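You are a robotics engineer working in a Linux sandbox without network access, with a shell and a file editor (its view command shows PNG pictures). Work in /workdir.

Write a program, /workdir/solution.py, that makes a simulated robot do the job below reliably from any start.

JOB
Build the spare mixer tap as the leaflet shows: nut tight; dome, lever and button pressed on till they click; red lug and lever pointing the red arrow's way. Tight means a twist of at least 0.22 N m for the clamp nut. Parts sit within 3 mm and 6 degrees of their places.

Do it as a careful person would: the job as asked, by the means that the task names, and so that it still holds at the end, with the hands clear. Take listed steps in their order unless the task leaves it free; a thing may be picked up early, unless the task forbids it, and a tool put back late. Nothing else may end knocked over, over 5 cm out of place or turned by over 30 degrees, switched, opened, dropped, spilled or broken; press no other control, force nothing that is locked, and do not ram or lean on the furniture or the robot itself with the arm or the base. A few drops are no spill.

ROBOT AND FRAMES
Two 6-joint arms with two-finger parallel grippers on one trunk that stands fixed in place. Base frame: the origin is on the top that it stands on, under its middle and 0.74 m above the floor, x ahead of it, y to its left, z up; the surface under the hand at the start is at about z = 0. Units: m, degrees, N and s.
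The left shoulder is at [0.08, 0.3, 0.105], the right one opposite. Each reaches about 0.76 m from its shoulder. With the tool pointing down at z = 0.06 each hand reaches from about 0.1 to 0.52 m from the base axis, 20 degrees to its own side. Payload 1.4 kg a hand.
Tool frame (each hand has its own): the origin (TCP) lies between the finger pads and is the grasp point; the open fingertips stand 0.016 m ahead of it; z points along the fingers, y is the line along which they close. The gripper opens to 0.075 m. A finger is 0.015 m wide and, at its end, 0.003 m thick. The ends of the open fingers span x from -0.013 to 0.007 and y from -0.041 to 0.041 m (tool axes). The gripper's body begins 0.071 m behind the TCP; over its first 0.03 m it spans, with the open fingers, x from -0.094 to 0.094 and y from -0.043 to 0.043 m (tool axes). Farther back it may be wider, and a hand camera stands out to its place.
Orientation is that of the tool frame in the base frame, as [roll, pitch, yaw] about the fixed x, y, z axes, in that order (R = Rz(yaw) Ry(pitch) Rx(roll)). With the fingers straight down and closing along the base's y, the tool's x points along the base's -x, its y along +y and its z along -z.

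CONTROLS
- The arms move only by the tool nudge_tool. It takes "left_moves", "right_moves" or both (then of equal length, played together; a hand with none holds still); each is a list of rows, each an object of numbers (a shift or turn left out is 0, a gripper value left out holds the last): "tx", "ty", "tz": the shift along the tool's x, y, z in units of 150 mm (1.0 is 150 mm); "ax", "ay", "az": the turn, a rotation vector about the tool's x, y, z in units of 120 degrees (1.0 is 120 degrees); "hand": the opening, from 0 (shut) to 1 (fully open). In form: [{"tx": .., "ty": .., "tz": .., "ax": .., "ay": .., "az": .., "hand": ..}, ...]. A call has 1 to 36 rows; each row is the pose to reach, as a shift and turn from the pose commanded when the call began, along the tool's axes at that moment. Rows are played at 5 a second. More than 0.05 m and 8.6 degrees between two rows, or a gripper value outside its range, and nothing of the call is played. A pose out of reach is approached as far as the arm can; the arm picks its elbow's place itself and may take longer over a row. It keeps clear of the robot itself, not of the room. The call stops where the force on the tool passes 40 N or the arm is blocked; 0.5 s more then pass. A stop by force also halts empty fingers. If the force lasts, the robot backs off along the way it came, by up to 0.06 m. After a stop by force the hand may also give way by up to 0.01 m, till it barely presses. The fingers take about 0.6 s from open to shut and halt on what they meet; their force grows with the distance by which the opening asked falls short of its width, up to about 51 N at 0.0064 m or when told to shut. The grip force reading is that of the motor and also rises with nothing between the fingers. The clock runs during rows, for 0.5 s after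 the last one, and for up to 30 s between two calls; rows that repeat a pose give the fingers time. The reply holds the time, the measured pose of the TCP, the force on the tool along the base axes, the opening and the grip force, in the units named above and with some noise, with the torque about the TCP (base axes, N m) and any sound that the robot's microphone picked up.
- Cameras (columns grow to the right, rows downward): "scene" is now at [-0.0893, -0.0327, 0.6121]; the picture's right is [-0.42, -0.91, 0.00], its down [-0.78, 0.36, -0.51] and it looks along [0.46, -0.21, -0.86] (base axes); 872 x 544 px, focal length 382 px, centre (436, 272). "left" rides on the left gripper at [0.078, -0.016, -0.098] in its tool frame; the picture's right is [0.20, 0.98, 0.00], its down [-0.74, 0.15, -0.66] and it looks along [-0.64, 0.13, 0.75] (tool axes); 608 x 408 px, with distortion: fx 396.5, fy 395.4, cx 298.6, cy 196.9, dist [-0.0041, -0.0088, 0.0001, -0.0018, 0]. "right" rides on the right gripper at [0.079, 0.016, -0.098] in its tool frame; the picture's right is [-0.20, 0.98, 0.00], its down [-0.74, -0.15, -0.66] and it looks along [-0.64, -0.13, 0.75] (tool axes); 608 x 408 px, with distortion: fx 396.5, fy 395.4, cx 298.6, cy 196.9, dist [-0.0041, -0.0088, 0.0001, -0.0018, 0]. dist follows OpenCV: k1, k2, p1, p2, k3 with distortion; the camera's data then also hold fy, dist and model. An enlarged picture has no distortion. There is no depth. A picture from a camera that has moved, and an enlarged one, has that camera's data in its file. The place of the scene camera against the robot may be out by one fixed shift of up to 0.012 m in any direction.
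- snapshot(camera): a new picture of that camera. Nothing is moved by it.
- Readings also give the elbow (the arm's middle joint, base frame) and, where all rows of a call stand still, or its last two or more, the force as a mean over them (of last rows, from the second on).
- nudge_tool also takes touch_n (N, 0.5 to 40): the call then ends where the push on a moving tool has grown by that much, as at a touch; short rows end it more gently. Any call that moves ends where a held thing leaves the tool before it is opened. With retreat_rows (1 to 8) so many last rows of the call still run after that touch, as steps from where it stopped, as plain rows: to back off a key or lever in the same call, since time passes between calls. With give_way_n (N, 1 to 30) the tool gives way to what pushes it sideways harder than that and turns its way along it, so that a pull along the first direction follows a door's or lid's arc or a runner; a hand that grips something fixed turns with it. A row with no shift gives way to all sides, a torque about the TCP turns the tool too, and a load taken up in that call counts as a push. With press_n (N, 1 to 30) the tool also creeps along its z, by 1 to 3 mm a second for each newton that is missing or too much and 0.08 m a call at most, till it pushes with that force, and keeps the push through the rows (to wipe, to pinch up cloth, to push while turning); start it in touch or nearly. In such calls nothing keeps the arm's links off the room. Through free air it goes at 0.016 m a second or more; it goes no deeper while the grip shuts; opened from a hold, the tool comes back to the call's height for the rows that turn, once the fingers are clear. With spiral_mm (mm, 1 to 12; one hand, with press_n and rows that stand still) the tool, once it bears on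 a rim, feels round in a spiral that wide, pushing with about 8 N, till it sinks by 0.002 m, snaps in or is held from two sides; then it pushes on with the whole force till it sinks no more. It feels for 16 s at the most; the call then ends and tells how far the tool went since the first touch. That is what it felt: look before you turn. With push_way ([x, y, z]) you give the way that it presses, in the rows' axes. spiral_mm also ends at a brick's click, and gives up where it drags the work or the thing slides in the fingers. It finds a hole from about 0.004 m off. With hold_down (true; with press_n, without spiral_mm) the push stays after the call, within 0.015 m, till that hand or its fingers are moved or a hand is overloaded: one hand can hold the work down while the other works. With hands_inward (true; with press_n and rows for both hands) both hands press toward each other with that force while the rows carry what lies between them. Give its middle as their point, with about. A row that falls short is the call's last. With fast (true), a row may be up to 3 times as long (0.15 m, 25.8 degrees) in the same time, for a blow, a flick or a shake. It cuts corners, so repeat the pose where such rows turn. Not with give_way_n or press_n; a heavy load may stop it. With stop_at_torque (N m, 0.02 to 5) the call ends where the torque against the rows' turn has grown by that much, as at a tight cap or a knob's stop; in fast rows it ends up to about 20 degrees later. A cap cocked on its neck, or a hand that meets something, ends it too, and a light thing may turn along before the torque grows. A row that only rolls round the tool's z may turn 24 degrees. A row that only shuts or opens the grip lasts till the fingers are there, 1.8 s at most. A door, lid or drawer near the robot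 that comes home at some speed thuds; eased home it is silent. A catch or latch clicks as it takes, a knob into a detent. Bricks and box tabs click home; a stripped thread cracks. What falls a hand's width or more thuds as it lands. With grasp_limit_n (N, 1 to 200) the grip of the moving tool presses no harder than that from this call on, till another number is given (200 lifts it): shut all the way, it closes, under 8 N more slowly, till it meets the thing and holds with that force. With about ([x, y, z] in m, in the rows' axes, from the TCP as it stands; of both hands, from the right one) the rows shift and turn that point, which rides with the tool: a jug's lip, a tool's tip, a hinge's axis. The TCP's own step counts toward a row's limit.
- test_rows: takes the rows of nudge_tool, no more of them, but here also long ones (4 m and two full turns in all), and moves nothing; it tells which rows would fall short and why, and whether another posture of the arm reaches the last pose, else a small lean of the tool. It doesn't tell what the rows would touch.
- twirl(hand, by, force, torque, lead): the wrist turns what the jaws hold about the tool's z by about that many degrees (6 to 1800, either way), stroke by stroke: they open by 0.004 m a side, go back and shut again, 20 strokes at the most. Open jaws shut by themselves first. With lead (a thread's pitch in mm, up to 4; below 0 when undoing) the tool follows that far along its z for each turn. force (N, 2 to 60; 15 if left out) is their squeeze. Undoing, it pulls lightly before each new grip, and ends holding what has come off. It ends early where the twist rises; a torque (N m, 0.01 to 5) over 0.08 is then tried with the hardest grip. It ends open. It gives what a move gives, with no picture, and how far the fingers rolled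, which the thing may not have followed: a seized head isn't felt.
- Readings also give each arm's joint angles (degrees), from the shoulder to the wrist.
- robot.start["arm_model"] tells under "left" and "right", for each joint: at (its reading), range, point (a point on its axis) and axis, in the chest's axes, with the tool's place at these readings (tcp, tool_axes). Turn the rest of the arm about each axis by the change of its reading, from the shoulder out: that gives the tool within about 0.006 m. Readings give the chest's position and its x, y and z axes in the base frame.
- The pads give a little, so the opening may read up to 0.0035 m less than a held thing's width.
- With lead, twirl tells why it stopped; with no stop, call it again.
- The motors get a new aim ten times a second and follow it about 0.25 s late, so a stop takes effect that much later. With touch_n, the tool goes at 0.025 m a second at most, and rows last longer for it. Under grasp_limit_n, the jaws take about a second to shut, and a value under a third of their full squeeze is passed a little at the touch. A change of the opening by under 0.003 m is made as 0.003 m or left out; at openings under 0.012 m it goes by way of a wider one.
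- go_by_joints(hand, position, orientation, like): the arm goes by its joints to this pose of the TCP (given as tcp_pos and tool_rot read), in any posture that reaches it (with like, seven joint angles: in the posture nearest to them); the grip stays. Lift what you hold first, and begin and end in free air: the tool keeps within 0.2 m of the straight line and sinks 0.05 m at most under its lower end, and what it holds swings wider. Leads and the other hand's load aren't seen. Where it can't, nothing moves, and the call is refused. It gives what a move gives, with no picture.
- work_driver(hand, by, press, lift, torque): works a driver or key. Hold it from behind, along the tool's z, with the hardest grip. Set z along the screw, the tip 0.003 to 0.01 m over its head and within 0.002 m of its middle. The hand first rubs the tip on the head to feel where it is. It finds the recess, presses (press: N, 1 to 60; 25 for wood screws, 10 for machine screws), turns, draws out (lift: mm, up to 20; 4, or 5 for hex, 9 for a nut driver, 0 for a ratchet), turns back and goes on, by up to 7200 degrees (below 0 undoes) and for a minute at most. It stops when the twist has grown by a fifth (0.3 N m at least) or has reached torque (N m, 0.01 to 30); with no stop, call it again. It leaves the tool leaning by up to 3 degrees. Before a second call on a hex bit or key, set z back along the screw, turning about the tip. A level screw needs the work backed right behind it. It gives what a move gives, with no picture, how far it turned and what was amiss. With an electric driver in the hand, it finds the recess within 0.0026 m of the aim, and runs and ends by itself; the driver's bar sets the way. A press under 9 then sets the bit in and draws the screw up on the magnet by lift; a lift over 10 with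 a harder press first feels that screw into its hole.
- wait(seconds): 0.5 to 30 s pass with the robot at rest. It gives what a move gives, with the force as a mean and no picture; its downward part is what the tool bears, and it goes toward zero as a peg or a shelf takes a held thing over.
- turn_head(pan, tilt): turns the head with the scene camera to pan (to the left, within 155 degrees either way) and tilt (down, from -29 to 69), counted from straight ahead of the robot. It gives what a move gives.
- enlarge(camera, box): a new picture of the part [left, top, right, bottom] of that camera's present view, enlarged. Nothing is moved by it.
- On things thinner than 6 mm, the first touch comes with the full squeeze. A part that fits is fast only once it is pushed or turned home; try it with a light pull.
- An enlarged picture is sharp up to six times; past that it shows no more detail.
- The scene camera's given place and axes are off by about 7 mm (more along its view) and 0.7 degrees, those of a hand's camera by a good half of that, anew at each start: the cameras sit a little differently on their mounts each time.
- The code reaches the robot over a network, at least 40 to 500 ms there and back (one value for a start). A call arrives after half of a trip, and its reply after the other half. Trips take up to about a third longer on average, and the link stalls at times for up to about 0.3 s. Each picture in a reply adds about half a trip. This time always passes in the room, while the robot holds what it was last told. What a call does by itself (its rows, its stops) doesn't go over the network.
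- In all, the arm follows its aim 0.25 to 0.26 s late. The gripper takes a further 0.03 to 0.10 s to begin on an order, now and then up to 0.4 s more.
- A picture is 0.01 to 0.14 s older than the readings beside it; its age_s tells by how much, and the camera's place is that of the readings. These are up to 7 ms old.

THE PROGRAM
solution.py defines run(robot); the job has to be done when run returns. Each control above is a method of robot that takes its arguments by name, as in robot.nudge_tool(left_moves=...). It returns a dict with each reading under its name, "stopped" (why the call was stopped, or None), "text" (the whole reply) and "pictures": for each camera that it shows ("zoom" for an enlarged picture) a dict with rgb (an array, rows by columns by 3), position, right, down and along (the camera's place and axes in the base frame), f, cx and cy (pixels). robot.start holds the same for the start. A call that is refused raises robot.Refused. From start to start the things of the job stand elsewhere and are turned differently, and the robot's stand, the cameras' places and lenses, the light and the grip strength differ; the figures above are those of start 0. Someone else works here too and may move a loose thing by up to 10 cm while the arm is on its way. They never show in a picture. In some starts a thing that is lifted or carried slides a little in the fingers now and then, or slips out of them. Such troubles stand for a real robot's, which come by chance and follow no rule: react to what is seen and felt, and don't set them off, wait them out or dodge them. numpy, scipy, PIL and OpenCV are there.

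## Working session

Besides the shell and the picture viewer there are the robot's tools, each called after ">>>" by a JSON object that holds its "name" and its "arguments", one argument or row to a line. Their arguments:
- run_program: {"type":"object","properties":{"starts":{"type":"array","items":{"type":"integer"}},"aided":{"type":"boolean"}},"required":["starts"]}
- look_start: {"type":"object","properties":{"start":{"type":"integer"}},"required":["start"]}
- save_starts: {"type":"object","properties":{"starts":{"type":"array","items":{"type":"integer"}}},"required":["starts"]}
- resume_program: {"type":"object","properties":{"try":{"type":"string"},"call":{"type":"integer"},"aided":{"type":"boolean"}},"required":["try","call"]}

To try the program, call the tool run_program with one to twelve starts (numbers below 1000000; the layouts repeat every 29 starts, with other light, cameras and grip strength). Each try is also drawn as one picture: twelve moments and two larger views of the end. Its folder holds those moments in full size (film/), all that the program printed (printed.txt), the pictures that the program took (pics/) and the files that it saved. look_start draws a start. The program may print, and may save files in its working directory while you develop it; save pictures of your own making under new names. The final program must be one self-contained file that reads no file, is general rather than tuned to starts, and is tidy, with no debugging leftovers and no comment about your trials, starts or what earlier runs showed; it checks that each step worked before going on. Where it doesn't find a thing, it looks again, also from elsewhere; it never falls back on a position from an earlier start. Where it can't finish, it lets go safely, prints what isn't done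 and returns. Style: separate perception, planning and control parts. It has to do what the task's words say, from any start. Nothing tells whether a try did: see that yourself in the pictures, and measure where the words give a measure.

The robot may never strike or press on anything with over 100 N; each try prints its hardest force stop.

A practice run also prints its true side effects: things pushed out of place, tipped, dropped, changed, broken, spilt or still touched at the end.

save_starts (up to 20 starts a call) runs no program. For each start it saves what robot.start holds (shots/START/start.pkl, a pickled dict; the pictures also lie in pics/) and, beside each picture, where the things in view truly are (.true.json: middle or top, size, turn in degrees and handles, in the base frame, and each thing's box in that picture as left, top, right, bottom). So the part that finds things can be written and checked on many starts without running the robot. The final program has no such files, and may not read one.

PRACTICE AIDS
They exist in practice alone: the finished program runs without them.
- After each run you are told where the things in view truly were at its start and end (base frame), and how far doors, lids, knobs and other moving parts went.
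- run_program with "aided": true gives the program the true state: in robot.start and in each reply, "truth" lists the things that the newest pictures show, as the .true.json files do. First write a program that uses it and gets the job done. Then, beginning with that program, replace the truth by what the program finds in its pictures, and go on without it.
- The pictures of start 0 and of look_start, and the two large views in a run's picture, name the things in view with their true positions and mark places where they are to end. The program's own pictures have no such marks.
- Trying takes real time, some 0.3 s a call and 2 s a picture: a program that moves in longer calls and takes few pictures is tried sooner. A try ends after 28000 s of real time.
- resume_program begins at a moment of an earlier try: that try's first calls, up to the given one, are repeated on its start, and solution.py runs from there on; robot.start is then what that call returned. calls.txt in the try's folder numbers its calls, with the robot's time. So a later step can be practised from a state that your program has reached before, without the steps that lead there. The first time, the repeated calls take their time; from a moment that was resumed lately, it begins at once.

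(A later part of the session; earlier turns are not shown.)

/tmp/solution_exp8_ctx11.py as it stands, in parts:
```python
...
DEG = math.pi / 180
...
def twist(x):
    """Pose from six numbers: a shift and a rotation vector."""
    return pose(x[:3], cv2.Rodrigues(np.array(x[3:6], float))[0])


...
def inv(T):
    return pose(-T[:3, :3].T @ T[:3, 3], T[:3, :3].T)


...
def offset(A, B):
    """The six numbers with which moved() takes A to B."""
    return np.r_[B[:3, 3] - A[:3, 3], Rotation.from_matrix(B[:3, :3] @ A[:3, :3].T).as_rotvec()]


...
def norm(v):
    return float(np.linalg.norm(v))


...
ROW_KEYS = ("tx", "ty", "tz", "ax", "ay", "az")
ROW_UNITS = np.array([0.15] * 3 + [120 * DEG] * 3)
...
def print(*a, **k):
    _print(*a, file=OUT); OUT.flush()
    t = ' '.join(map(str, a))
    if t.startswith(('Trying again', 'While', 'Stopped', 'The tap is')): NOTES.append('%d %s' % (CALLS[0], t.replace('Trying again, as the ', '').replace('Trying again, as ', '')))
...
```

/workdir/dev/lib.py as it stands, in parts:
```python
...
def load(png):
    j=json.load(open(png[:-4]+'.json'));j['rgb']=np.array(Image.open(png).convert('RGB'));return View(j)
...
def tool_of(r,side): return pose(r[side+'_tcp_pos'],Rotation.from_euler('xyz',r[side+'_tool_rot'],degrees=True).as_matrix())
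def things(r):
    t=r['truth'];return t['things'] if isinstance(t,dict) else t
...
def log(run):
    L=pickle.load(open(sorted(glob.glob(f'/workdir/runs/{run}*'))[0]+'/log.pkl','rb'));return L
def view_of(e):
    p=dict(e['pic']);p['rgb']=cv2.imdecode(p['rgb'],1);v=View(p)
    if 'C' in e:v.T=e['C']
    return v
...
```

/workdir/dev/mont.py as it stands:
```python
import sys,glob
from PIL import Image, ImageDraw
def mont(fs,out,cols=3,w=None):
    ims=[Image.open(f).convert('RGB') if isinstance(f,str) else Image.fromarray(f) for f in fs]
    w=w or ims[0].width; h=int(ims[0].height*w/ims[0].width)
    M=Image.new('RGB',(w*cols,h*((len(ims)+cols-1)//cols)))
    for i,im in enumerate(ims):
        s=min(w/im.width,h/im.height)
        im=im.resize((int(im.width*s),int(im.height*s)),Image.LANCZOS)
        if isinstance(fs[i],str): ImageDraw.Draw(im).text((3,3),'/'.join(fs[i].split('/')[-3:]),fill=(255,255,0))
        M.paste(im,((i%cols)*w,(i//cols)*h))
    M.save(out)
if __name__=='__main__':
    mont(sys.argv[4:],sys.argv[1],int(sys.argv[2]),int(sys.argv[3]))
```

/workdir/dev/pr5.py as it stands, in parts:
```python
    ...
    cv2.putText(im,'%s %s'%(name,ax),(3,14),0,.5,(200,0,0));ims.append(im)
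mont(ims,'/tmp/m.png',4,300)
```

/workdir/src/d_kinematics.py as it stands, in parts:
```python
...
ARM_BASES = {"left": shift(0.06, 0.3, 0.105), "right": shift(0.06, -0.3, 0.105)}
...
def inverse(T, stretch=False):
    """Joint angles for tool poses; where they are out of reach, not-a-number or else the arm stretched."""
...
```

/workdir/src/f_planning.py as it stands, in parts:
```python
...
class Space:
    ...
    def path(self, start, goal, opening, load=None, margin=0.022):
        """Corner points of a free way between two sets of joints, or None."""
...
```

```bash
cd /workdir/dev; cat > showc.py <<'EOF'
"""showc.py cols width run n n n : raw logged pictures"""
from lib import *
L={e['n']:e for e in log(sys.argv[3])}
ims=[]
for n in sys.argv[4:]:
    im=view_of(L[int(n)]).rgb.copy();cv2.putText(im,n,(5,25),0,.9,(255,255,0),2);ims.append(im)
mont(ims,'/tmp/m.png',int(sys.argv[1]),int(sys.argv[2]))
EOF
python showc.py 2 700 022_start57 4 405 407 469; python - <<'EOF'
from lib import *
L=log('022_start57')
last={}
for e in L:
    for t in things(e['r']) if 'truth' in e['r'] else []:
        k=t['name'];c=np.array(t['centre'])
        if k in('spout stand','lever button','leaflet') and (k not in last or norm(last[k]-c)>.002):print(e['n'],k,c,t['yaw'],t['tilt']);last[k]=c
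EOF
```

```text
1 lever button [ 0.466 -0.062  0.005] -25.0 0
1 spout stand [ 0.513 -0.213  0.029] -111.0 0
22 leaflet [0.595 0.16  0.133] -88.0 0
148 spout stand [ 0.51  -0.214  0.03 ] -109.0 1
149 leaflet [0.6   0.161 0.133] -87.0 0
149 spout stand [ 0.448 -0.056  0.036] -96.0 14
275 lever button [ 0.468 -0.061  0.005] -25.0 0
275 spout stand [ 0.449 -0.054  0.036] -95.0 14
```

View /tmp/m.png

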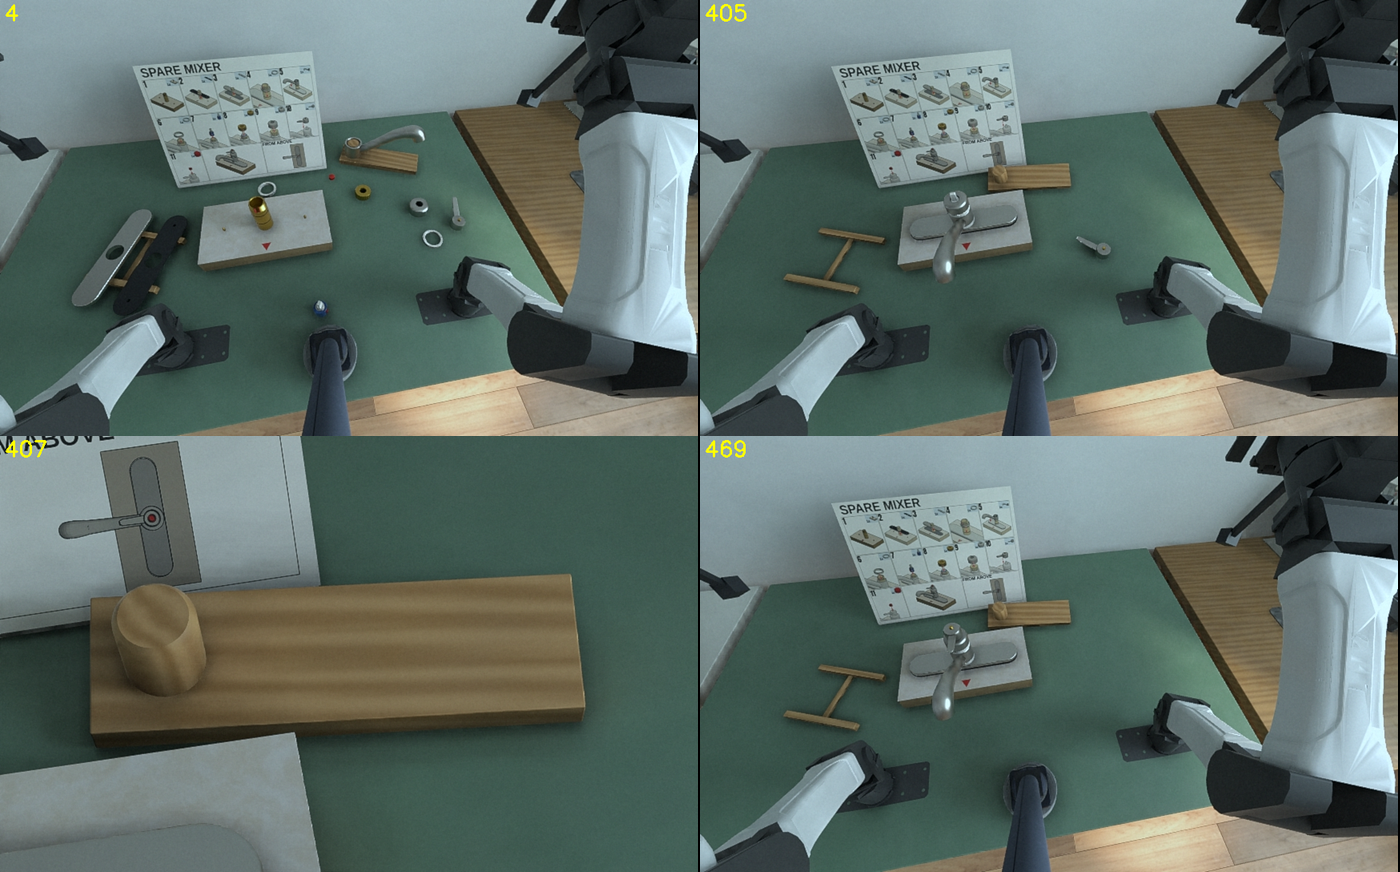

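```bash
cd /workdir; grep -n "\[1[34][0-9] \|== .*spou" runs/022_start57/out.txt | cut -c1-190; grep -h "spout stand" runs/022_start57/out.txt | head -3 | cut -c1-200; grep -n "STAND\b" src/b_shapes.py src/e_finding.py; cd dev; python - <<'EOF'
from lib import *
L=log('022_start57')
print([(e['n'],e.get('side')) for e in L if 'pic' in e and (135<e['n']<160)])
for e in L:
    if 138<e['n']<150 and e['name']=='nudge_tool':print(e['n'],e['r']['right_tcp_pos'],e['r']['right_force'],e['r']['right_opening'],[l for l in e['r']['text'].split('\n') if 'heard' in l])
EOF
```

```text
126:   [130 183s] lower to 100.2 lag 3.3 miss [-0.68  1.21  3.35  0.26 -0.26  0.21] F [-1.4  1.1  0.4] M [ 0.01  0.   -0.03] op 48.2 14.5
127:   [131 185s] lower to 62.2 lag 0.3 miss [-1.34  1.53  0.28  0.4   0.03  0.3 ] F [-0.5  0.   1.2] M [0.06 0.03 0.02] op 48.2 14.2
128:   [132 186s] lower to 57.5 lag 0.9 miss [-0.74  1.35  0.95  0.3   0.02  0.3 ] F [ 0.2 -0.3  1.4] M [0.04 0.02 0.02] op 48.2 14.6
129:   [133 188s] bear [2.5] at 57.5 lag -1.0 miss [-1.61  1.79 -1.95  0.48  0.15  0.26] F [-0.5  0.9  2.8] M [-0.02  0.02 -0.03] op 48.2 14.7
131:   [135 190s] fingers miss [ 0.19  0.09  0.06 -0.18 -0.13  0.14] F [ 0.4 -0.5  0. ] M [ 0.02  0.   -0.03] op 64.2 0.0
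132:   [137 196s] travel miss [-1.05  1.08 -0.5  -0.07 -0.14 -0.11] F [-1.  -0.2 -0.6] M [0.   0.02 0.02] op 64.2 0.1
133:[138 196s] ontap bearing ring 0.84 202 [  0.21  -0.01  55.25  -0.18  -0.03 130.32]
136:== [139 196s] spout [ 532.49 -138.47   14.21] right 1.2 32 None
137:   [140 202s] travel miss [-0.1  -1.21  0.51 -0.1  -0.12 -0.14] F [-0.7 -0.1  0.4] M [-0.01 -0.01 -0.01] op 41.6 0.1
138:[141 202s] front spout 0.83 74 [ 534.52 -139.46   16.02] -112 1 [ 2.03 -0.99  1.8   0.9  -0.94 -0.75]
139:   [144 206s] settled miss [ 0.51  0.28 -1.46 -0.2   0.19  0.09] F [-0.4 -0.5 -0.3] M [ 0.01 -0.02  0.  ] op 41.6 0.0
140:   [146 208s] settled miss [-0.08 -0.33 -0.23 -0.1  -0.1   0.08] F [-0.3  0.4 -0.3] M [ 0.01  0.04 -0.02] op 41.6 0.0
141:   [147 209s] fingers miss [ 0.71  0.06 -0.24  0.15 -0.03  0.15] F [1.  0.3 0. ] M [-0.17  0.05 -0.06] op 25.1 49.4
178:== spout yaw 0.0
[10 10s] front spout stand 0.79 315 [ 533.34 -137.51    0.6 ] -112 1 [17.89 -8.82  0.6  -0.34  0.38 -6.59]
[406 663s] front spout stand 0.10 40 [ 525.05 -133.86    0.03] -109 0 [-8.9   3.86  0.03 -0.16 -0.07  2.47]
   forget spout stand [ 533.95 -137.72    0.  ]
src/b_shapes.py:125:STAND = Shape("spout stand", box(-36, 194, -36, 36, 0, 14) + lathe([(18.8, 14), (18.8, 52), (15.5, 56.5)], crease=80 * DEG),
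src/e_finding.py:12:FIXTURES = (BOARD, LEAFLET, STAND, REST)
src/e_finding.py:74:    Pattern(STAND, [form([("wood", lattice((-26, 30, 80, 130, 184), (-26, 0, 26), 14))],
[(138, 'scene'), (139, 'scene'), (141, 'right'), (151, 'scene'), (156, 'scene'), (157, 'left')]
140 [0.4682, -0.2049, 0.1037] [-0.7, -0.1, 0.4] 0.0416 []
142 [0.5048, -0.2282, 0.0957] [0.0, -1.0, -0.3] 0.0416 []
143 [0.5069, -0.2266, 0.0961] [-0.2, 0.1, -0.5] 0.0416 []
144 [0.5064, -0.2276, 0.0949] [-0.4, -0.5, -0.3] 0.0416 []
145 [0.507, -0.2269, 0.0958] [0.7, -0.3, 0.1] 0.0416 []
146 [0.5058, -0.2282, 0.0931] [-0.3, 0.4, -0.3] 0.0416 []
147 [0.5066, -0.2278, 0.0931] [1.0, 0.3, 0.0] 0.0251 []
148 [0.5029, -0.2296, 0.139] [0.4, 0.1, -5.3] 0.0257 []
149 [0.5147, 0.0225, 0.2905] [-1.3, -1.7, -4.1] 0.0255 []
```

```bash
cd /workdir/dev; cat > st1.py <<'EOF'
from lib import *
for d in sorted(glob.glob('/workdir/runs/0[12]*_start*'))[-44:]:
    if not os.path.exists(d+'/log.pkl'):continue
    L=pickle.load(open(d+'/log.pkl','rb'));first={};last={}
    for e in L:
        for t in (things(e['r']) if 'truth' in e['r'] else []):
            k=t['name']
            if k in('spout stand','leaflet','plate rest','mixer tap body'):
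                first.setdefault(k,t);last[k]=t
    s=' '.join('%s %.0f/%d'%(k[:7],norm(np.array(first[k]['centre'])-last[k]['centre'])*1e3,last[k]['yaw']-first[k]['yaw']) for k in first if norm(np.array(first[k]['centre'])-last[k]['centre'])>.002 or abs(last[k]['yaw']-first[k]['yaw'])>1)
    if s:print(os.path.basename(d),s)
EOF
python st1.py; grep -n "^SPOUT\|^LEVER\|^RING\|^NUT\|^DOME\|^BUTTON\|^CARTRIDGE\|^GASKET\|^PLATE" -A4 ../src/b_shapes.py | cut -c1-170
```

```text
017_start11 spout s 3/1 leaflet 16/4
017_start2 leaflet 2/0
017_start3 spout s 9/2 leaflet 215/10
017_start5 spout s 4/2
017_start6 leaflet 339/8
017_start7 spout s 2/0
017_start8 spout s 32/25 leaflet 197/19
017_start9 spout s 2/1
020_start29 spout s 5/0
020_start37 spout s 3/1
020_start40 spout s 4/3
022_start43 spout s 6/2
022_start47 mixer t 76/2 spout s 3/1
022_start49 spout s 4/1
022_start54 spout s 5/1
022_start57 spout s 171/16 leaflet 5/1
84:SPOUT_PATH = [(24, 20.9, 11.2), (62, 51.0, 11.8), (100, 83.5, 13.1), (120, 97.6, 13.6), (140, 106.5, 15.6),
85-              (156, 111.8, 17.4), (164.5, 111.0, 17.8), (170.7, 105.6, 17.3), (177.9, 92.5, 16.6)]
86-
87-
88-def board_mesh():
--
129:GASKET = Shape("gasket",
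130-               slab([(28, 127, 0), (28, 127, 4)]) + hole(19.4, 4) + hole(3.5, 4, y=PIN_Y) + hole(3.5, 4, y=-PIN_Y),
131-               [block(-28, 28, -127, 127, 0, 4, 28)], weight=0.4)
132:PLATE = Shape("deck plate", slab([(27.5, 126, 0), (27.5, 126, 7.5), (26.6, 125.1, 10), (24.5, 123, 11)]) + hole(19.4, 11),
133-              [block(-27.5, 27.5, -126, 126, 0, 11, 27.5)], weight=1.5)
134:RING = Shape("bearing ring",
135-             lathe([(19, 7.2), (19, 0.9), (19.8, 0), (23.5, 0), (24, 0.6), (24, 7.5), (23.5, 8), (19.8, 8), (19, 7.2)],
136-                   drawn=(0, 5, 6, 7), caps=False, crease=60 * DEG),
137-             [disc(24, 0, 8)])
138:SPOUT = Shape("spout",
139-              lathe([(19.25, 39.9), (19.25, 1.1), (24.7, 1.1), (24.7, 41), (20.4, 41), (19.25, 39.9)],
140-                    drawn=(0, 4), caps=False, crease=80 * DEG) + pipe(SPOUT_PATH, 24.7),
141-              [disc(24.7, 0, 41)] + [rod(a[:2], b[:2], (a[2] + b[2]) / 2) for a, b in zip(SPOUT_PATH, SPOUT_PATH[1:])],
142-              weight=3.5, balance=(100, 0, 75))
143:CARTRIDGE = Shape("cartridge",
144-                  lathe([(11.9, 0), (13.8, 2.1), (13.8, 25.9), (9, 25.9), (9, 31.3), (8.4, 31.8)], crease=80 * DEG)
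145-                  + box(-3.52, 3.52, -5, 5, 31.8, 51.6) + box(13.1, 16.95, -2.8, 2.8, 10, 21.9),
146-                  [disc(14, 0, 26.4), disc(9.1, 26.4, 31.8), block(-3.5, 3.5, -5.1, 5.1, 31.8, 51.5),
147-                   block(13, 17.3, -2.9, 2.9, 9, 21)], weight=0.3)
148:NUT = Shape("clamp nut", lathe([(21.4, 0), (21.4, 16.6), (20.3, 17.7), (9.6, 17.7), (9.6, 13.7)],
149-                               drawn=(2, 3, 4), crease=80 * DEG), [disc(21.5, 0, 18)], weight=0.4)
150:DOME = Shape("dome", lathe([(24.8, 0), (25.25, 0.7), (25.25, 14.7), (24.8, 20.2), (21.1, 23.9), (16.9, 25.1), (9.9, 25.1),
151-                            (9.9, 20.3)], crease=80 * DEG), [disc(25, 0, 26)], weight=0.6)
152:LEVER = Shape("lever", lever_mesh(), [disc(18, 0, 22), disc(3.8, 22, 27.4), rod((16, 15.7), (68, 31), 7)],
153-              weight=0.6)
154:BUTTON = Shape("button", lathe([(8.5, 0), (8.5, 8.2), (5, 9.9), (0.3, 10.5)], drawn=(1,), crease=80 * DEG),
155-               [disc(8.5, 0, 10.5)])
156-
157-# Sections of a finger: z, back edge x, inner face y at the back and at the front, outer face y at the front.
158-FINGER_SECTIONS = [(-62.8, -95.4, 4.7, 3.8, 21.4), (-50, -93.2, 3.5, 3.1, 21.5), (-40, -57.1, 2.5, 2.5, 17.5),
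```

```bash
cd /workdir/dev; cat > bl1.py <<'EOF'
from lib import *
rows=[]
for d in sorted(glob.glob('/workdir/runs/02[02]*_start*')):
    if not os.path.exists(d+'/log.pkl'):continue
    L=pickle.load(open(d+'/log.pkl','rb'));aims={}
    for e in L:
        r=e['r']
        if e['name']!='nudge_tool':continue
        side='left' if 'left_moves' in e['args'] else 'right'
        if side not in aims: aims[side]=tool_of(r,side);continue
        P=[aims[side]@twist(np.array([x[k] for k in ROW_KEYS])*ROW_UNITS) for x in e['args'][side+'_moves']]
        m=tool_of(r,side);o=offset(m,P[-1]);B=inv(ARM_BASES[side])
        bad=r['stopped'] or 'out of reach' in r['text']
        if r[side+'_force'][2]>8 or 'blocked' in r['text']:
            rows.append((norm(o[:3])*1e3,norm(o[3:])/DEG,os.path.basename(d),e['n'],r[side+'_force'][2],'blocked' in r['text'],((inverse(B@P[-1],True)-inverse(B@m,True))/DEG).round(1),'snap' in r['text'] or 'click' in r['text'],len(P)))
        aims[side]=P[-1]
        if bad:
            for s in aims: aims[s]=tool_of(r,s)
rows.sort(key=lambda x:-x[0])
for x in rows[:14]+[x for x in rows if x[5]]:print('%.0f %.1f'%x[:2],*x[2:])
print([round(x[4]) for x in rows if x[7]])
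EOF
python bl1.py
```

```text
139 26.5 022_start56 381 -0.4 True [-0.2  7.   4.4 15.1  0.6 -0.1] False 5
130 24.7 022_start56 406 0.0 True [ 0.1  6.7  4.1 13.9  0.8  0.1] False 5
102 19.2 022_start56 380 13.4 False [-0.1  5.3  3.1 10.9  0.1  0. ] False 6
99 22.2 020_start37 413 19.5 False [-0.1  4.6  5.2 12.4 -0.6 -0. ] True 5
98 22.3 020_start48 454 19.5 False [ 0.1  5.5  5.  11.8 -0.9  0.1] True 5
94 17.2 022_start56 405 11.6 False [0.  4.7 3.1 9.4 0.2 0.2] False 6
87 17.4 022_start52 415 19.2 False [ 0.1  6.2  4.4  6.8 -0.7 -0.2] True 5
84 18.8 020_start37 412 16.5 False [-0.1  4.3  4.1 10.4 -0.4 -0.1] False 5
84 20.6 022_start53 428 28.2 False [-0.1  5.9  6.4  7.  -8.4 -1.2] True 4
84 17.3 022_start57 379 13.9 False [-0.1  5.3  3.8  8.2 -0.8  0. ] True 5
83 17.1 020_start39 605 17.3 False [-0.4  5.9  4.   7.2 -0.6  0.5] True 5
82 18.5 020_start48 453 15.5 False [-0.   4.7  4.   9.8 -0.7 -0. ] False 5
80 17.5 022_start50 415 16.2 False [ 0.1  5.   3.6  5.1 10.9  0.1] True 5
78 16.6 022_start50 449 10.7 False [-0.2  3.2  3.3 10.1 -0.6 -0.3] True 6
139 26.5 022_start56 381 -0.4 True [-0.2  7.   4.4 15.1  0.6 -0.1] False 5
130 24.7 022_start56 406 0.0 True [ 0.1  6.7  4.1 13.9  0.8  0.1] False 5
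22 5.0 022_start49 208 0.2 True [-4.   1.3  1.5  3.5 -0.5 -6.8] False 20
[20, 20, 19, 28, 14, 17, 16, 11, 22, 21, 25, 18, 16, 19, 18, 14, 13, 17, 21, 19, 18, 20, 19, 19, 19, 17, 19, 18, 18, 12, 12, 12, 18, 12, 18, 13, 12, 23, 20, 22, 13, 11, 16, 17, 22, 17, 10, 20, 13, 13, 13, 16]
```

```bash
cd /workdir/dev; cat > sl2.py <<'EOF'
from lib import *
n=0
for d in sorted(glob.glob('/workdir/runs/0[12]*_start*')):
    if not os.path.exists(d+'/out.txt') or not os.path.exists(d+'/log.pkl'):continue
    t=open(d+'/out.txt').read();n+=1
    if 'slipped' not in t:continue
    L=pickle.load(open(d+'/log.pkl','rb'))
    names=[l.split('the ')[1].split(' slipped')[0] for l in t.split('\n') if 'slipped out' in l]
    for i,e in enumerate(L):
        r=e['r']
        if 'left the tool' in r['text']:
            side='left' if 'left_moves' in e['args'] else 'right'
            print(os.path.basename(d),e['n'],names,r[side+'_tcp_pos'],end=' ')
            key={'spout':'swivel spout','gasket':'deck gasket','lever':'steel lever','button':'lever button','dome':'dome cover','cartridge':'tap cartridge'}.get(names[0],names[0])
            for f in L[i+1:i+25]:
                x=[(t['centre'],t['tilt']) for t in things(f['r']) if t['name']==key] if 'truth' in f['r'] and 'pic' in f else []
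                if x:print(x,end='');break
            print()
print(n)
EOF
python sl2.py
```

```text
017_start0 211 ['spout'] [0.4278, -0.666, 0.0633] [([0.433, -0.639, 0.027], 66)]
020_start29 166 ['spout'] [0.4802, -0.5362, 0.1642] [([0.546, -0.521, 0.03], 94)]
020_start39 93 ['deck plate'] [0.303, 0.3845, 0.0951] [([0.279, 0.446, 0.02], 0)]
020_start41 60 ['gasket'] [0.2663, 0.2058, 0.0564] [([0.248, 0.206, 0.016], 0)]
021_start84 130 ['bearing ring', '{thing.shape.name}', 'bearing ring'] [0.1952, 0.0676, 0.1651] 
022_start52 142 ['bearing ring', 'lever'] [0.3387, -0.392, 0.4682] [([0.163, -0.119, 0.004], 0), ([0.663, -0.476, 0.004], 180)]
022_start52 432 ['bearing ring', 'lever'] [0.3181, -0.2313, 0.1603] [([0.315, 0.107, 0.06], 1), ([0.314, 0.107, 0.11], 178)]
022_start58 214 ['bearing ring'] [0.3242, -0.2115, 0.2087] [([0.33, -0.249, 0.06], 0), ([0.318, -0.182, 0.06], 1)]
41
```

```bash
cd /workdir; cat src/e_finding.py
```

```text
# ======================================================================================
# PERCEPTION: finding things on the mat by their colours
# ======================================================================================

# Warmth (log red over blue) and greenness of each paint against the mat under the same light, and their spreads.
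PAINTS = {"mat": (0, 0, 0.16, 0.055), "grey": (0.08, -0.16, 0.15, 0.055), "wood": (0.62, -0.1, 0.2, 0.07),
          "brass": (1.0, 0.1, 0.28, 0.09), "red": (1.15, -0.6, 0.4, 0.22), "blue": (-0.65, -0.16, 0.25, 0.1)}
CELL, TABLE_CORNER, TABLE_CELLS = 0.003, np.array([-0.3, -1.0]), (420, 668)
CORNERS = np.vstack([np.eye(3), -np.eye(3)])
FIXTURES = (BOARD, LEAFLET, STAND, REST)


def lattice(xs, ys, z):
    return np.array([(x, y, z) for x in xs for y in ys], float)


def circle(radius, z, count=10):
    a = np.arange(count) * 2 * math.pi / count
    return np.c_[radius * np.cos(a), radius * np.sin(a), np.full(count, z)]


def rim(x0, x1, half_width, z):
    """Points along the four sides of a rectangle."""
    along, across = np.linspace(x0, x1, 6)[1:-1], np.linspace(-half_width, half_width, 6)[1:-1]
    return np.vstack([lattice(along, (-half_width, half_width), z), lattice((x0, x1), across, z)])


class Pattern:
    """How a thing is told from the mat. Each form is an attitude in which it may lie, with the paints at groups of
    points (millimetres) on it and round it; period is the yaw in degrees over which they differ. Its edges, or a
    red mark, then have to tell between as many yaws as it has fronts; least is the share of them that must show."""

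    def __init__(self, shape, forms, period=1, fronts=1, mark=None, count=1, least=0.5):
        self.shape, self.forms, self.count, self.least = shape, forms, count, least
        self.round, pitch = period == fronts == 1, 7.5 if shape.radius > 0.1 else 15
        self.yaws = np.arange(0, period, pitch) * DEG
        self.turns = np.array([0, -0.4, 0.4] if period > 1 else [0]) * pitch * DEG
        self.fronts = [pose(shape.middle) @ turn_z(k * 2 * math.pi / fronts) @ pose(-shape.middle) for k in range(fronts)]
        self.mark = None if mark is None else np.array(mark, float) * MM


def form(on, around, attitude=np.eye(4)):
    return attitude, *([(paint, np.array(points, float) * MM) for paint, points in groups] for groups in (on, around))


def plate_forms(paint, top):
    return [form([(paint, lattice((-17, 17), (-108, -75, -42, 42, 75, 108), top))],
                 [("not grey", lattice((-40, 40), (-90, -30, 30, 90), top)),
                  ("not grey", lattice((-10, 10), (-138, 138), top))], shift(z=height * MM)) for height in (14, 0)]


def spout_form(height, roll, pitch):
    attitude = shift(z=height * MM) @ turn_x(roll * DEG) @ turn_y(pitch * DEG)
    path, level = np.array(SPOUT_PATH), attitude[:2, :3]
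    x, z = (np.interp(np.arange(0.8, 8, 0.6) ** 1.6 / 8 ** 0.6, np.arange(len(path)), c) for c in path.T[:2])
    along = np.c_[x, 0 * x, z]
    ahead = unit(level @ (along[5] - along[0])) @ level
    aside = np.cross(attitude[2, :3], ahead)
    hub = [(0, 0, 21) + 46 * (ahead * math.cos(a) + aside * math.sin(a)) for a in np.arange(90, 271, 45) * DEG]
    return form([("grey", along), ("grey", np.vstack([circle(22, z, 6) for z in (10, 34)]))],
                [("not grey", np.vstack([along[:8] + 30 * aside, along[:8] - 30 * aside])),
                 ("not grey", np.vstack([hub, along[-3] + 42 * ahead]))], attitude)


BOARD_PATTERN = Pattern(BOARD, [form([("light", lattice((-66, -35, 35, 66), (-135, -70, 70, 135), DECK)),
                                      ("brass", [(0, 0, z) for z in (50, 62, 80, 90)])],
                                     [("not grey", rim(-94, 94, 164, DECK))])], 180, fronts=2, mark=(60, 0, DECK + 0.3))
PATTERNS = [
    Pattern(LEAFLET, [form([("grey", lattice((-88 + 0.58 * z,), (-195, -100, 0, 100, 195), z + 8)) for z in (3, 45)],
                           [("mat", lattice((-110,), (-190, -100, 0, 100, 190), 0)),
                            *(("mat", lattice((-90, -70, -50), (side * 228,), 12)) for side in (-1, 1))])], 360),
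    Pattern(STAND, [form([("wood", lattice((-26, 30, 80, 130, 184), (-26, 0, 26), 14))],
                         [("not wood", rim(-48, 206, 50, 14))])], 180, fronts=2),
    Pattern(REST, [form([("wood", points) for points in shown], [("not wood", lattice((-100, -12, 12, 100), (-88, 88), 12))])
                   for shown in ((lattice((-80, -10, 0, 10, 80), (-62, 62), 12), lattice((0,), (-40, -20, 0, 20, 40), 5)),
                                 (lattice((-80, -60, -40, 40, 60, 80), (-62, 62), 12),))], 180, least=0.27),
    Pattern(PLATE, plate_forms("light", 11), 180),
    Pattern(GASKET, plate_forms("dark", 4), 180),
    Pattern(SPOUT, [spout_form(*lie) for lie in ((14, 0, 0), (18, 0, 17), (12.3, 0, 30), (20, 45, 30), (20, -45, 30),
                                                 (25, 92, 30), (25, -92, 30))], 360),
    Pattern(NUT, [form([("brass", circle(16, 16))], [("not brass", circle(34, 10))])]),
    Pattern(CARTRIDGE, [form([("blue", np.vstack([circle(7, 9, 5), circle(11, 22, 5)]))], [("not blue", circle(30, 12))])],
            fronts=12, mark=(15.8, 0, 21.1)),
    Pattern(BUTTON, [form([("red", circle(4, 8, 5))], [("mat", circle(20, 5))])]),
    Pattern(LEVER, [form([("grey", circle(11, 20, 8)), ("grey", [(x, 0, 12 + 0.3 * x) for x in (28, 38, 48, 58)])],
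                         [("not grey", circle(32, 12)[2:9]), ("not grey", lattice((42, 58), (-20, 20), 26))])], 360),
    Pattern(DOME, [form([("grey", np.vstack([circle(17, 24), circle(20, 12)]))], [("not grey", circle(40, 13))])]),
    Pattern(RING, [form([("light", circle(21.5, 6, 14))], [("mat", circle(6, 4, 4)), ("mat", circle(34, 4, 14))])], count=2)]
PATTERN_OF = {pattern.shape: pattern for pattern in PATTERNS}


def likeness(form_, T, sample):
    """How well the paints suit a form at pose T, from 0 to 1; sample gives a paint's likelihood at a point."""
    return math.prod((sum(sample(paint, p) for p in apply(T, points)) / len(points) + 0.03) ** (0.5 / len(groups))
                     for groups in form_[1:] for paint, points in groups)


def tints(rgb, blur):
    """Brightness, warmth and greenness of a picture's colours, as logarithms."""
    r, g, b = np.moveaxis(np.log(cv2.GaussianBlur(rgb.astype(np.float32), (0, 0), blur) + 8), -1, 0)
    return np.stack([(r + g + b) / 3, r - b, g - (r + b) / 2], -1)


def redness(view, mesh, T, point):
    """Whether a point of a thing shows red (1) or not (-1); 0 where the thing itself hides it."""
    uv = view.project(apply(T, point))
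    if not view.inside(uv) or mesh.hides(apply(inv(T), view.T[:3, 3]), point[None])[0]:
        return 0
    return 1 if tints(cv2.getRectSubPix(view.rgb, (5, 5), tuple(map(float, uv))), 0.3)[..., 2].mean() < -0.2 else -1


class Chart:
    """A view sorted into paints, and which of its pixels are taken up by what is known already."""

    def __init__(self, view):
        self.view = view
        tint = tints(view.rgb, 0.6)
        green = cv2.erode(((tint[..., 2] > 0.1) & (np.abs(tint[..., 1] - 0.08) < 0.42)).astype(np.float32), None)
        small = cv2.resize(np.dstack([tint * green[..., None], green]), None, fx=0.25, fy=0.25,
                           interpolation=cv2.INTER_AREA)
        mat = cv2.resize(sum(weight * cv2.GaussianBlur(small, (0, 0), blur) for blur, weight in
                             ((2, 1), (6, 0.1), (20, 0.01), (60, 0.001))), (view.width, view.height))
        mat = mat[..., :3] / (mat[..., 3:] + 1e-12)
        bright, warm, greenness = np.moveaxis(tint - mat, -1, 0)
        vivid = 0.18 / np.clip(mat[..., 2], 0.12, 0.24)
        odds = {name: np.exp(-0.5 * (((warm * vivid - w) / dw) ** 2 + ((greenness * vivid - g) / dg) ** 2))
                for name, (w, g, dw, dg) in PAINTS.items()}
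        total = sum(odds.values()) + 0.004
        self.paints = {name: value / total for name, value in odds.items()}
        self.paints["light"] = self.paints["grey"] * np.clip(0.5 + 3 * (bright - 0.05), 0, 1)
        self.paints["dark"] = self.paints["grey"] - self.paints["light"]
        self.ground = view.on_plane(np.dstack(np.mgrid[:view.height, :view.width][::-1]), 0)[..., :2]
        self.hidden = np.linalg.norm(self.ground, axis=2) > 2.5

    def cover(self, outlines, nearest=0.015):
        """Mask of the convex hulls of sets of points, as far as they lie ahead of the camera."""
        mask = np.zeros(self.hidden.shape, np.uint8)
        for points in outlines:
            points = apply(inv(self.view.T), points)
            ahead, behind = points[points[:, 2] > nearest], points[points[:, 2] <= nearest, None]
            cuts = ahead + (behind - ahead) * (ahead[:, 2:] - nearest) / (ahead[:, 2:] - behind[..., 2:])
            if len(ahead):
                corners = np.round(self.view.pixels(np.vstack([ahead, *cuts]))).astype(np.int32)
                cv2.fillConvexPoly(mask, cv2.convexHull(corners), 1)
        return mask

    def hide(self, mesh, T):
        faces = apply(T, mesh.vertices)[mesh.faces[mesh.facing(apply(inv(T), self.view.T[:3, 3]))]]
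        self.hidden |= cv2.dilate(self.cover(faces), None) > 0

    def hide_robot(self, solids):
        """Hides the large patches within the rough outline of the robot, but not small things beside it."""
        eye = self.view.T[:3, 3]
        rough = self.cover(skin_of(solid) for solid in solids if norm(solid[0][:3, 3] - eye) > 0.15)
        patches = cv2.connectedComponents(rough & (self.paints["mat"] < 0.5), connectivity=4)[1]
        pixel_areas = (((self.ground - eye[:2]) ** 2).sum(2) + eye[2] ** 2) / self.view.focal[0] ** 2
        self.hidden |= (patches > 0) & (np.bincount(patches.ravel(), pixel_areas.ravel())[patches] > 0.067 ** 2)

    def keep_changes(self, before):
        """Takes for mat all that looks as it did in an earlier view from the same place."""
        change = tints(self.view.rgb, 0.8) - tints(before.rgb, 0.8)
        changed = np.clip((np.linalg.norm(change - np.median(change, axis=(0, 1)), axis=2) - 0.05) / 0.06, 0, 1)
        self.paints = {name: changed * paint + (name == "mat") * (1 - changed) for name, paint in self.paints.items()}

    def hide_beyond(self, borders):
        self.hidden |= (self.ground @ borders[:, :2].T + borders[:, 2] > -0.01).any(2)

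    def shows(self, points, paint=None):
        """Which of the points are in plain view, and have that paint if one is given."""
        points = apply(inv(self.view.T), points)
        uv = self.view.pixels(points)
        seen = self.view.inside(uv) & (points[:, 2] > 0.02)
        pixels = tuple(np.round(uv[seen]).astype(int).T[::-1])
        seen[seen] = ~self.hidden[pixels] & (paint is None or self.paints[paint][pixels] > 0.5)
        return seen

    @staticmethod
    def unknown(paint):
        """What counts for a paint where it cannot be seen."""
        return 0.55 if paint.startswith(("not", "mat")) else 0.3

    def image(self, paint):
        """How likely a paint is at each pixel."""
        name = paint.removeprefix("not ")
        return np.where(self.hidden, self.unknown(paint), self.paints[name] if name == paint else 1 - self.paints[name])

    def layer(self, paint, height):
        """The same for each cell of the table, at that height."""
        back, (fx, fy), (cx, cy) = inv(self.view.T), self.view.focal, self.view.centre
        plane = np.c_[back[:3, 0] * CELL, back[:3, 1] * CELL, apply(back, np.r_[TABLE_CORNER, height])]
        return cv2.warpPerspective(self.image(paint).astype(np.float32),
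                                   np.array([[fx, 0, cx], [0, fy, cy], [0, 0, 1]]) @ plane, TABLE_CELLS,
                                   flags=cv2.INTER_LINEAR | cv2.WARP_INVERSE_MAP, borderValue=self.unknown(paint))

    def match(self, pattern, T):
        """How well the paints suit the thing at this pose."""
        image = functools.cache(self.image)

        def sample(paint, point):
            uv = self.view.project(point)
            return image(paint)[round(uv[1]), round(uv[0])] if self.view.inside(uv) else self.unknown(paint)

        return max(likeness(form_, T, sample) for form_ in pattern.forms)

    def mat_points(self):
        """Points on the borders of the mat as far as it shows."""
        green = cv2.morphologyEx((self.layer("mat", 0) > 0.7).astype(np.uint8), cv2.MORPH_OPEN, np.ones((7, 7)))
        patches = [c[:, 0] for c in cv2.findContours(green, cv2.RETR_EXTERNAL, cv2.CHAIN_APPROX_SIMPLE)[0]
                   if cv2.contourArea(c) * CELL ** 2 > 0.004]
        return np.vstack([np.zeros((0, 2)), *patches]) * CELL + TABLE_CORNER

    def search(self, pattern):
        """Yields, the likeliest place first, the poses in which the thing may lie there."""
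        (width, height), pad, scores, yaws = TABLE_CELLS, 110, [], []

        @functools.cache
        def layer(paint, level):
            return np.pad(self.layer(paint, level * 0.004), pad)

        def sample(paint, point):
            x, y = pad + np.round(point[:2] / CELL).astype(int)
            return layer(paint, round(point[2] / 0.004))[y:y + height, x:x + width]

        def centred(T):
            return shift(*-apply(T, pattern.shape.middle)[:2]) @ T

        for form_ in pattern.forms:
            maps = np.array([likeness(form_, centred(turn_z(yaw) @ form_[0]), sample) for yaw in pattern.yaws])
            scores.append(maps.max(0))
            yaws.append(maps.argmax(0))
        scores = np.array(scores)
        while scores.max() > 0.62:
            _, row, column = np.unravel_index(scores.argmax(), scores.shape)
            near = np.hypot(*np.ogrid[-row:height - row, -column:width - column]) * CELL < 0.012 + pattern.shape.radius / 3
            poses = []
            for score, yaw, form_ in zip(scores * near, yaws, pattern.forms):
                row, column = np.unravel_index(score.argmax(), score.shape)
                if score.max() > scores.max() - 0.12:
                    poses.append(shift(*TABLE_CORNER + (column * CELL, row * CELL))
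                                 @ centred(turn_z(pattern.yaws[yaw[row, column]]) @ form_[0]))
            yield poses, scores.max()
            scores[:, near] = 0


def best_front(view, pattern, poses, spread, blockers, reach):
    """Fits a thing from each of these poses, turned to each of its fronts; gives the best pose and its fit."""
    found, mesh = [], pattern.shape.mesh
    for T in poses:
        for front in pattern.fronts:
            T_fit, fit = locate(view, mesh, T @ front, spread, blockers, reach, pattern.turns)
            red = 0 if pattern.mark is None else redness(view, mesh, T_fit, pattern.mark)
            found.append((fit.count * fit.support * 1.3 ** red, T_fit, fit))
    return max(found, key=lambda entry: entry[0])[1:]


def shake(view, shape, T, fit, blockers, reach):
    """Tries a poor fit again from other attitudes, as a fallen part may lie askew; gives the best pose and its fit."""
    chance, middle = np.random.default_rng(0), pose(shape.middle)
    mesh, found = shape.mesh.at(inv(middle)), (T, fit)
    for _ in range(20):
        if not 0.2 < found[1].support < 0.68:
            break
        start = moved(found[0] @ middle, np.r_[0, 0, 0, chance.normal(0, 7 * DEG, 3)])
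        other, trial = locate(view, mesh, start, [0.015] * 3 + [0.2] * 3, blockers, reach)
        if trial.count * trial.support > 1.05 * found[1].count * found[1].support:
            found = other @ inv(middle), trial
    return found if found[1].support > max(0.55, fit.support + 0.1) else (T, fit)


def grounded(shape, T, eye, supports):
    """The pose near T, along the line of sight, at which a thing rests on the mat or on one of these solids."""
    middle = apply(T, shape.middle)
    if tilt_of(T) < 2.5 * DEG:
        T = pose(middle) @ turn_z(yaw_of(T)) @ pose(-shape.middle)
    drops = np.arange(-0.05, 0.03, 0.0005)
    shifts = np.outer(drops, (middle - eye) / (eye - middle)[2])
    supports = [(where, half - (0.003, 0.003, 0), max(0, rounding - 0.003)) for where, half, rounding in supports]
    points = apply(T, np.vstack([skin_of(solid, 0.005) for solid in shape.solids])) + shifts[:, None]
    gaps = np.minimum(points[..., 2], distance(supports, points)).min(1)
    return pose(shifts[np.argmin((drops / 0.007) ** 2 + np.minimum(gaps / 0.0005, 4.5) ** 2)]) @ T


def identify(view, pattern, poses, blockers, supports):
    """The best of these poses for a thing after fitting it to the edges of a close view, and the fit."""
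    shape = pattern.shape
    reach, tilt = min(0.02, 0.006 + shape.radius / 12), 0.12 if shape is SPOUT else 0.015
    spread = [reach, reach, 0.008, tilt, tilt, 1e-4 if pattern.round else 0.01 / shape.radius]
    T, fit = best_front(view, pattern, poses, spread, blockers, reach)
    if shape in FIXTURES:
        ray = apply(T, shape.middle) - view.T[:3, 3]
        return pose(T[:3, 3] - ray * T[2, 3] / ray[2]) @ turn_z(yaw_of(T)), fit
    T, fit = shake(view, shape, T, fit, blockers, reach)
    return grounded(shape, T, view.T[:3, 3], supports), fit


def mat_borders(points):
    """The rectangle round points of the mat, as four (outward x, outward y, minus distance from the origin)."""
    corners = cv2.boxPoints(cv2.minAreaRect(points.astype(np.float32))).astype(float)
    outward = unit((corners + np.roll(corners, 1, axis=0)) / 2 - corners.mean(0))
    return np.c_[outward, -(outward * corners).sum(1)]
```

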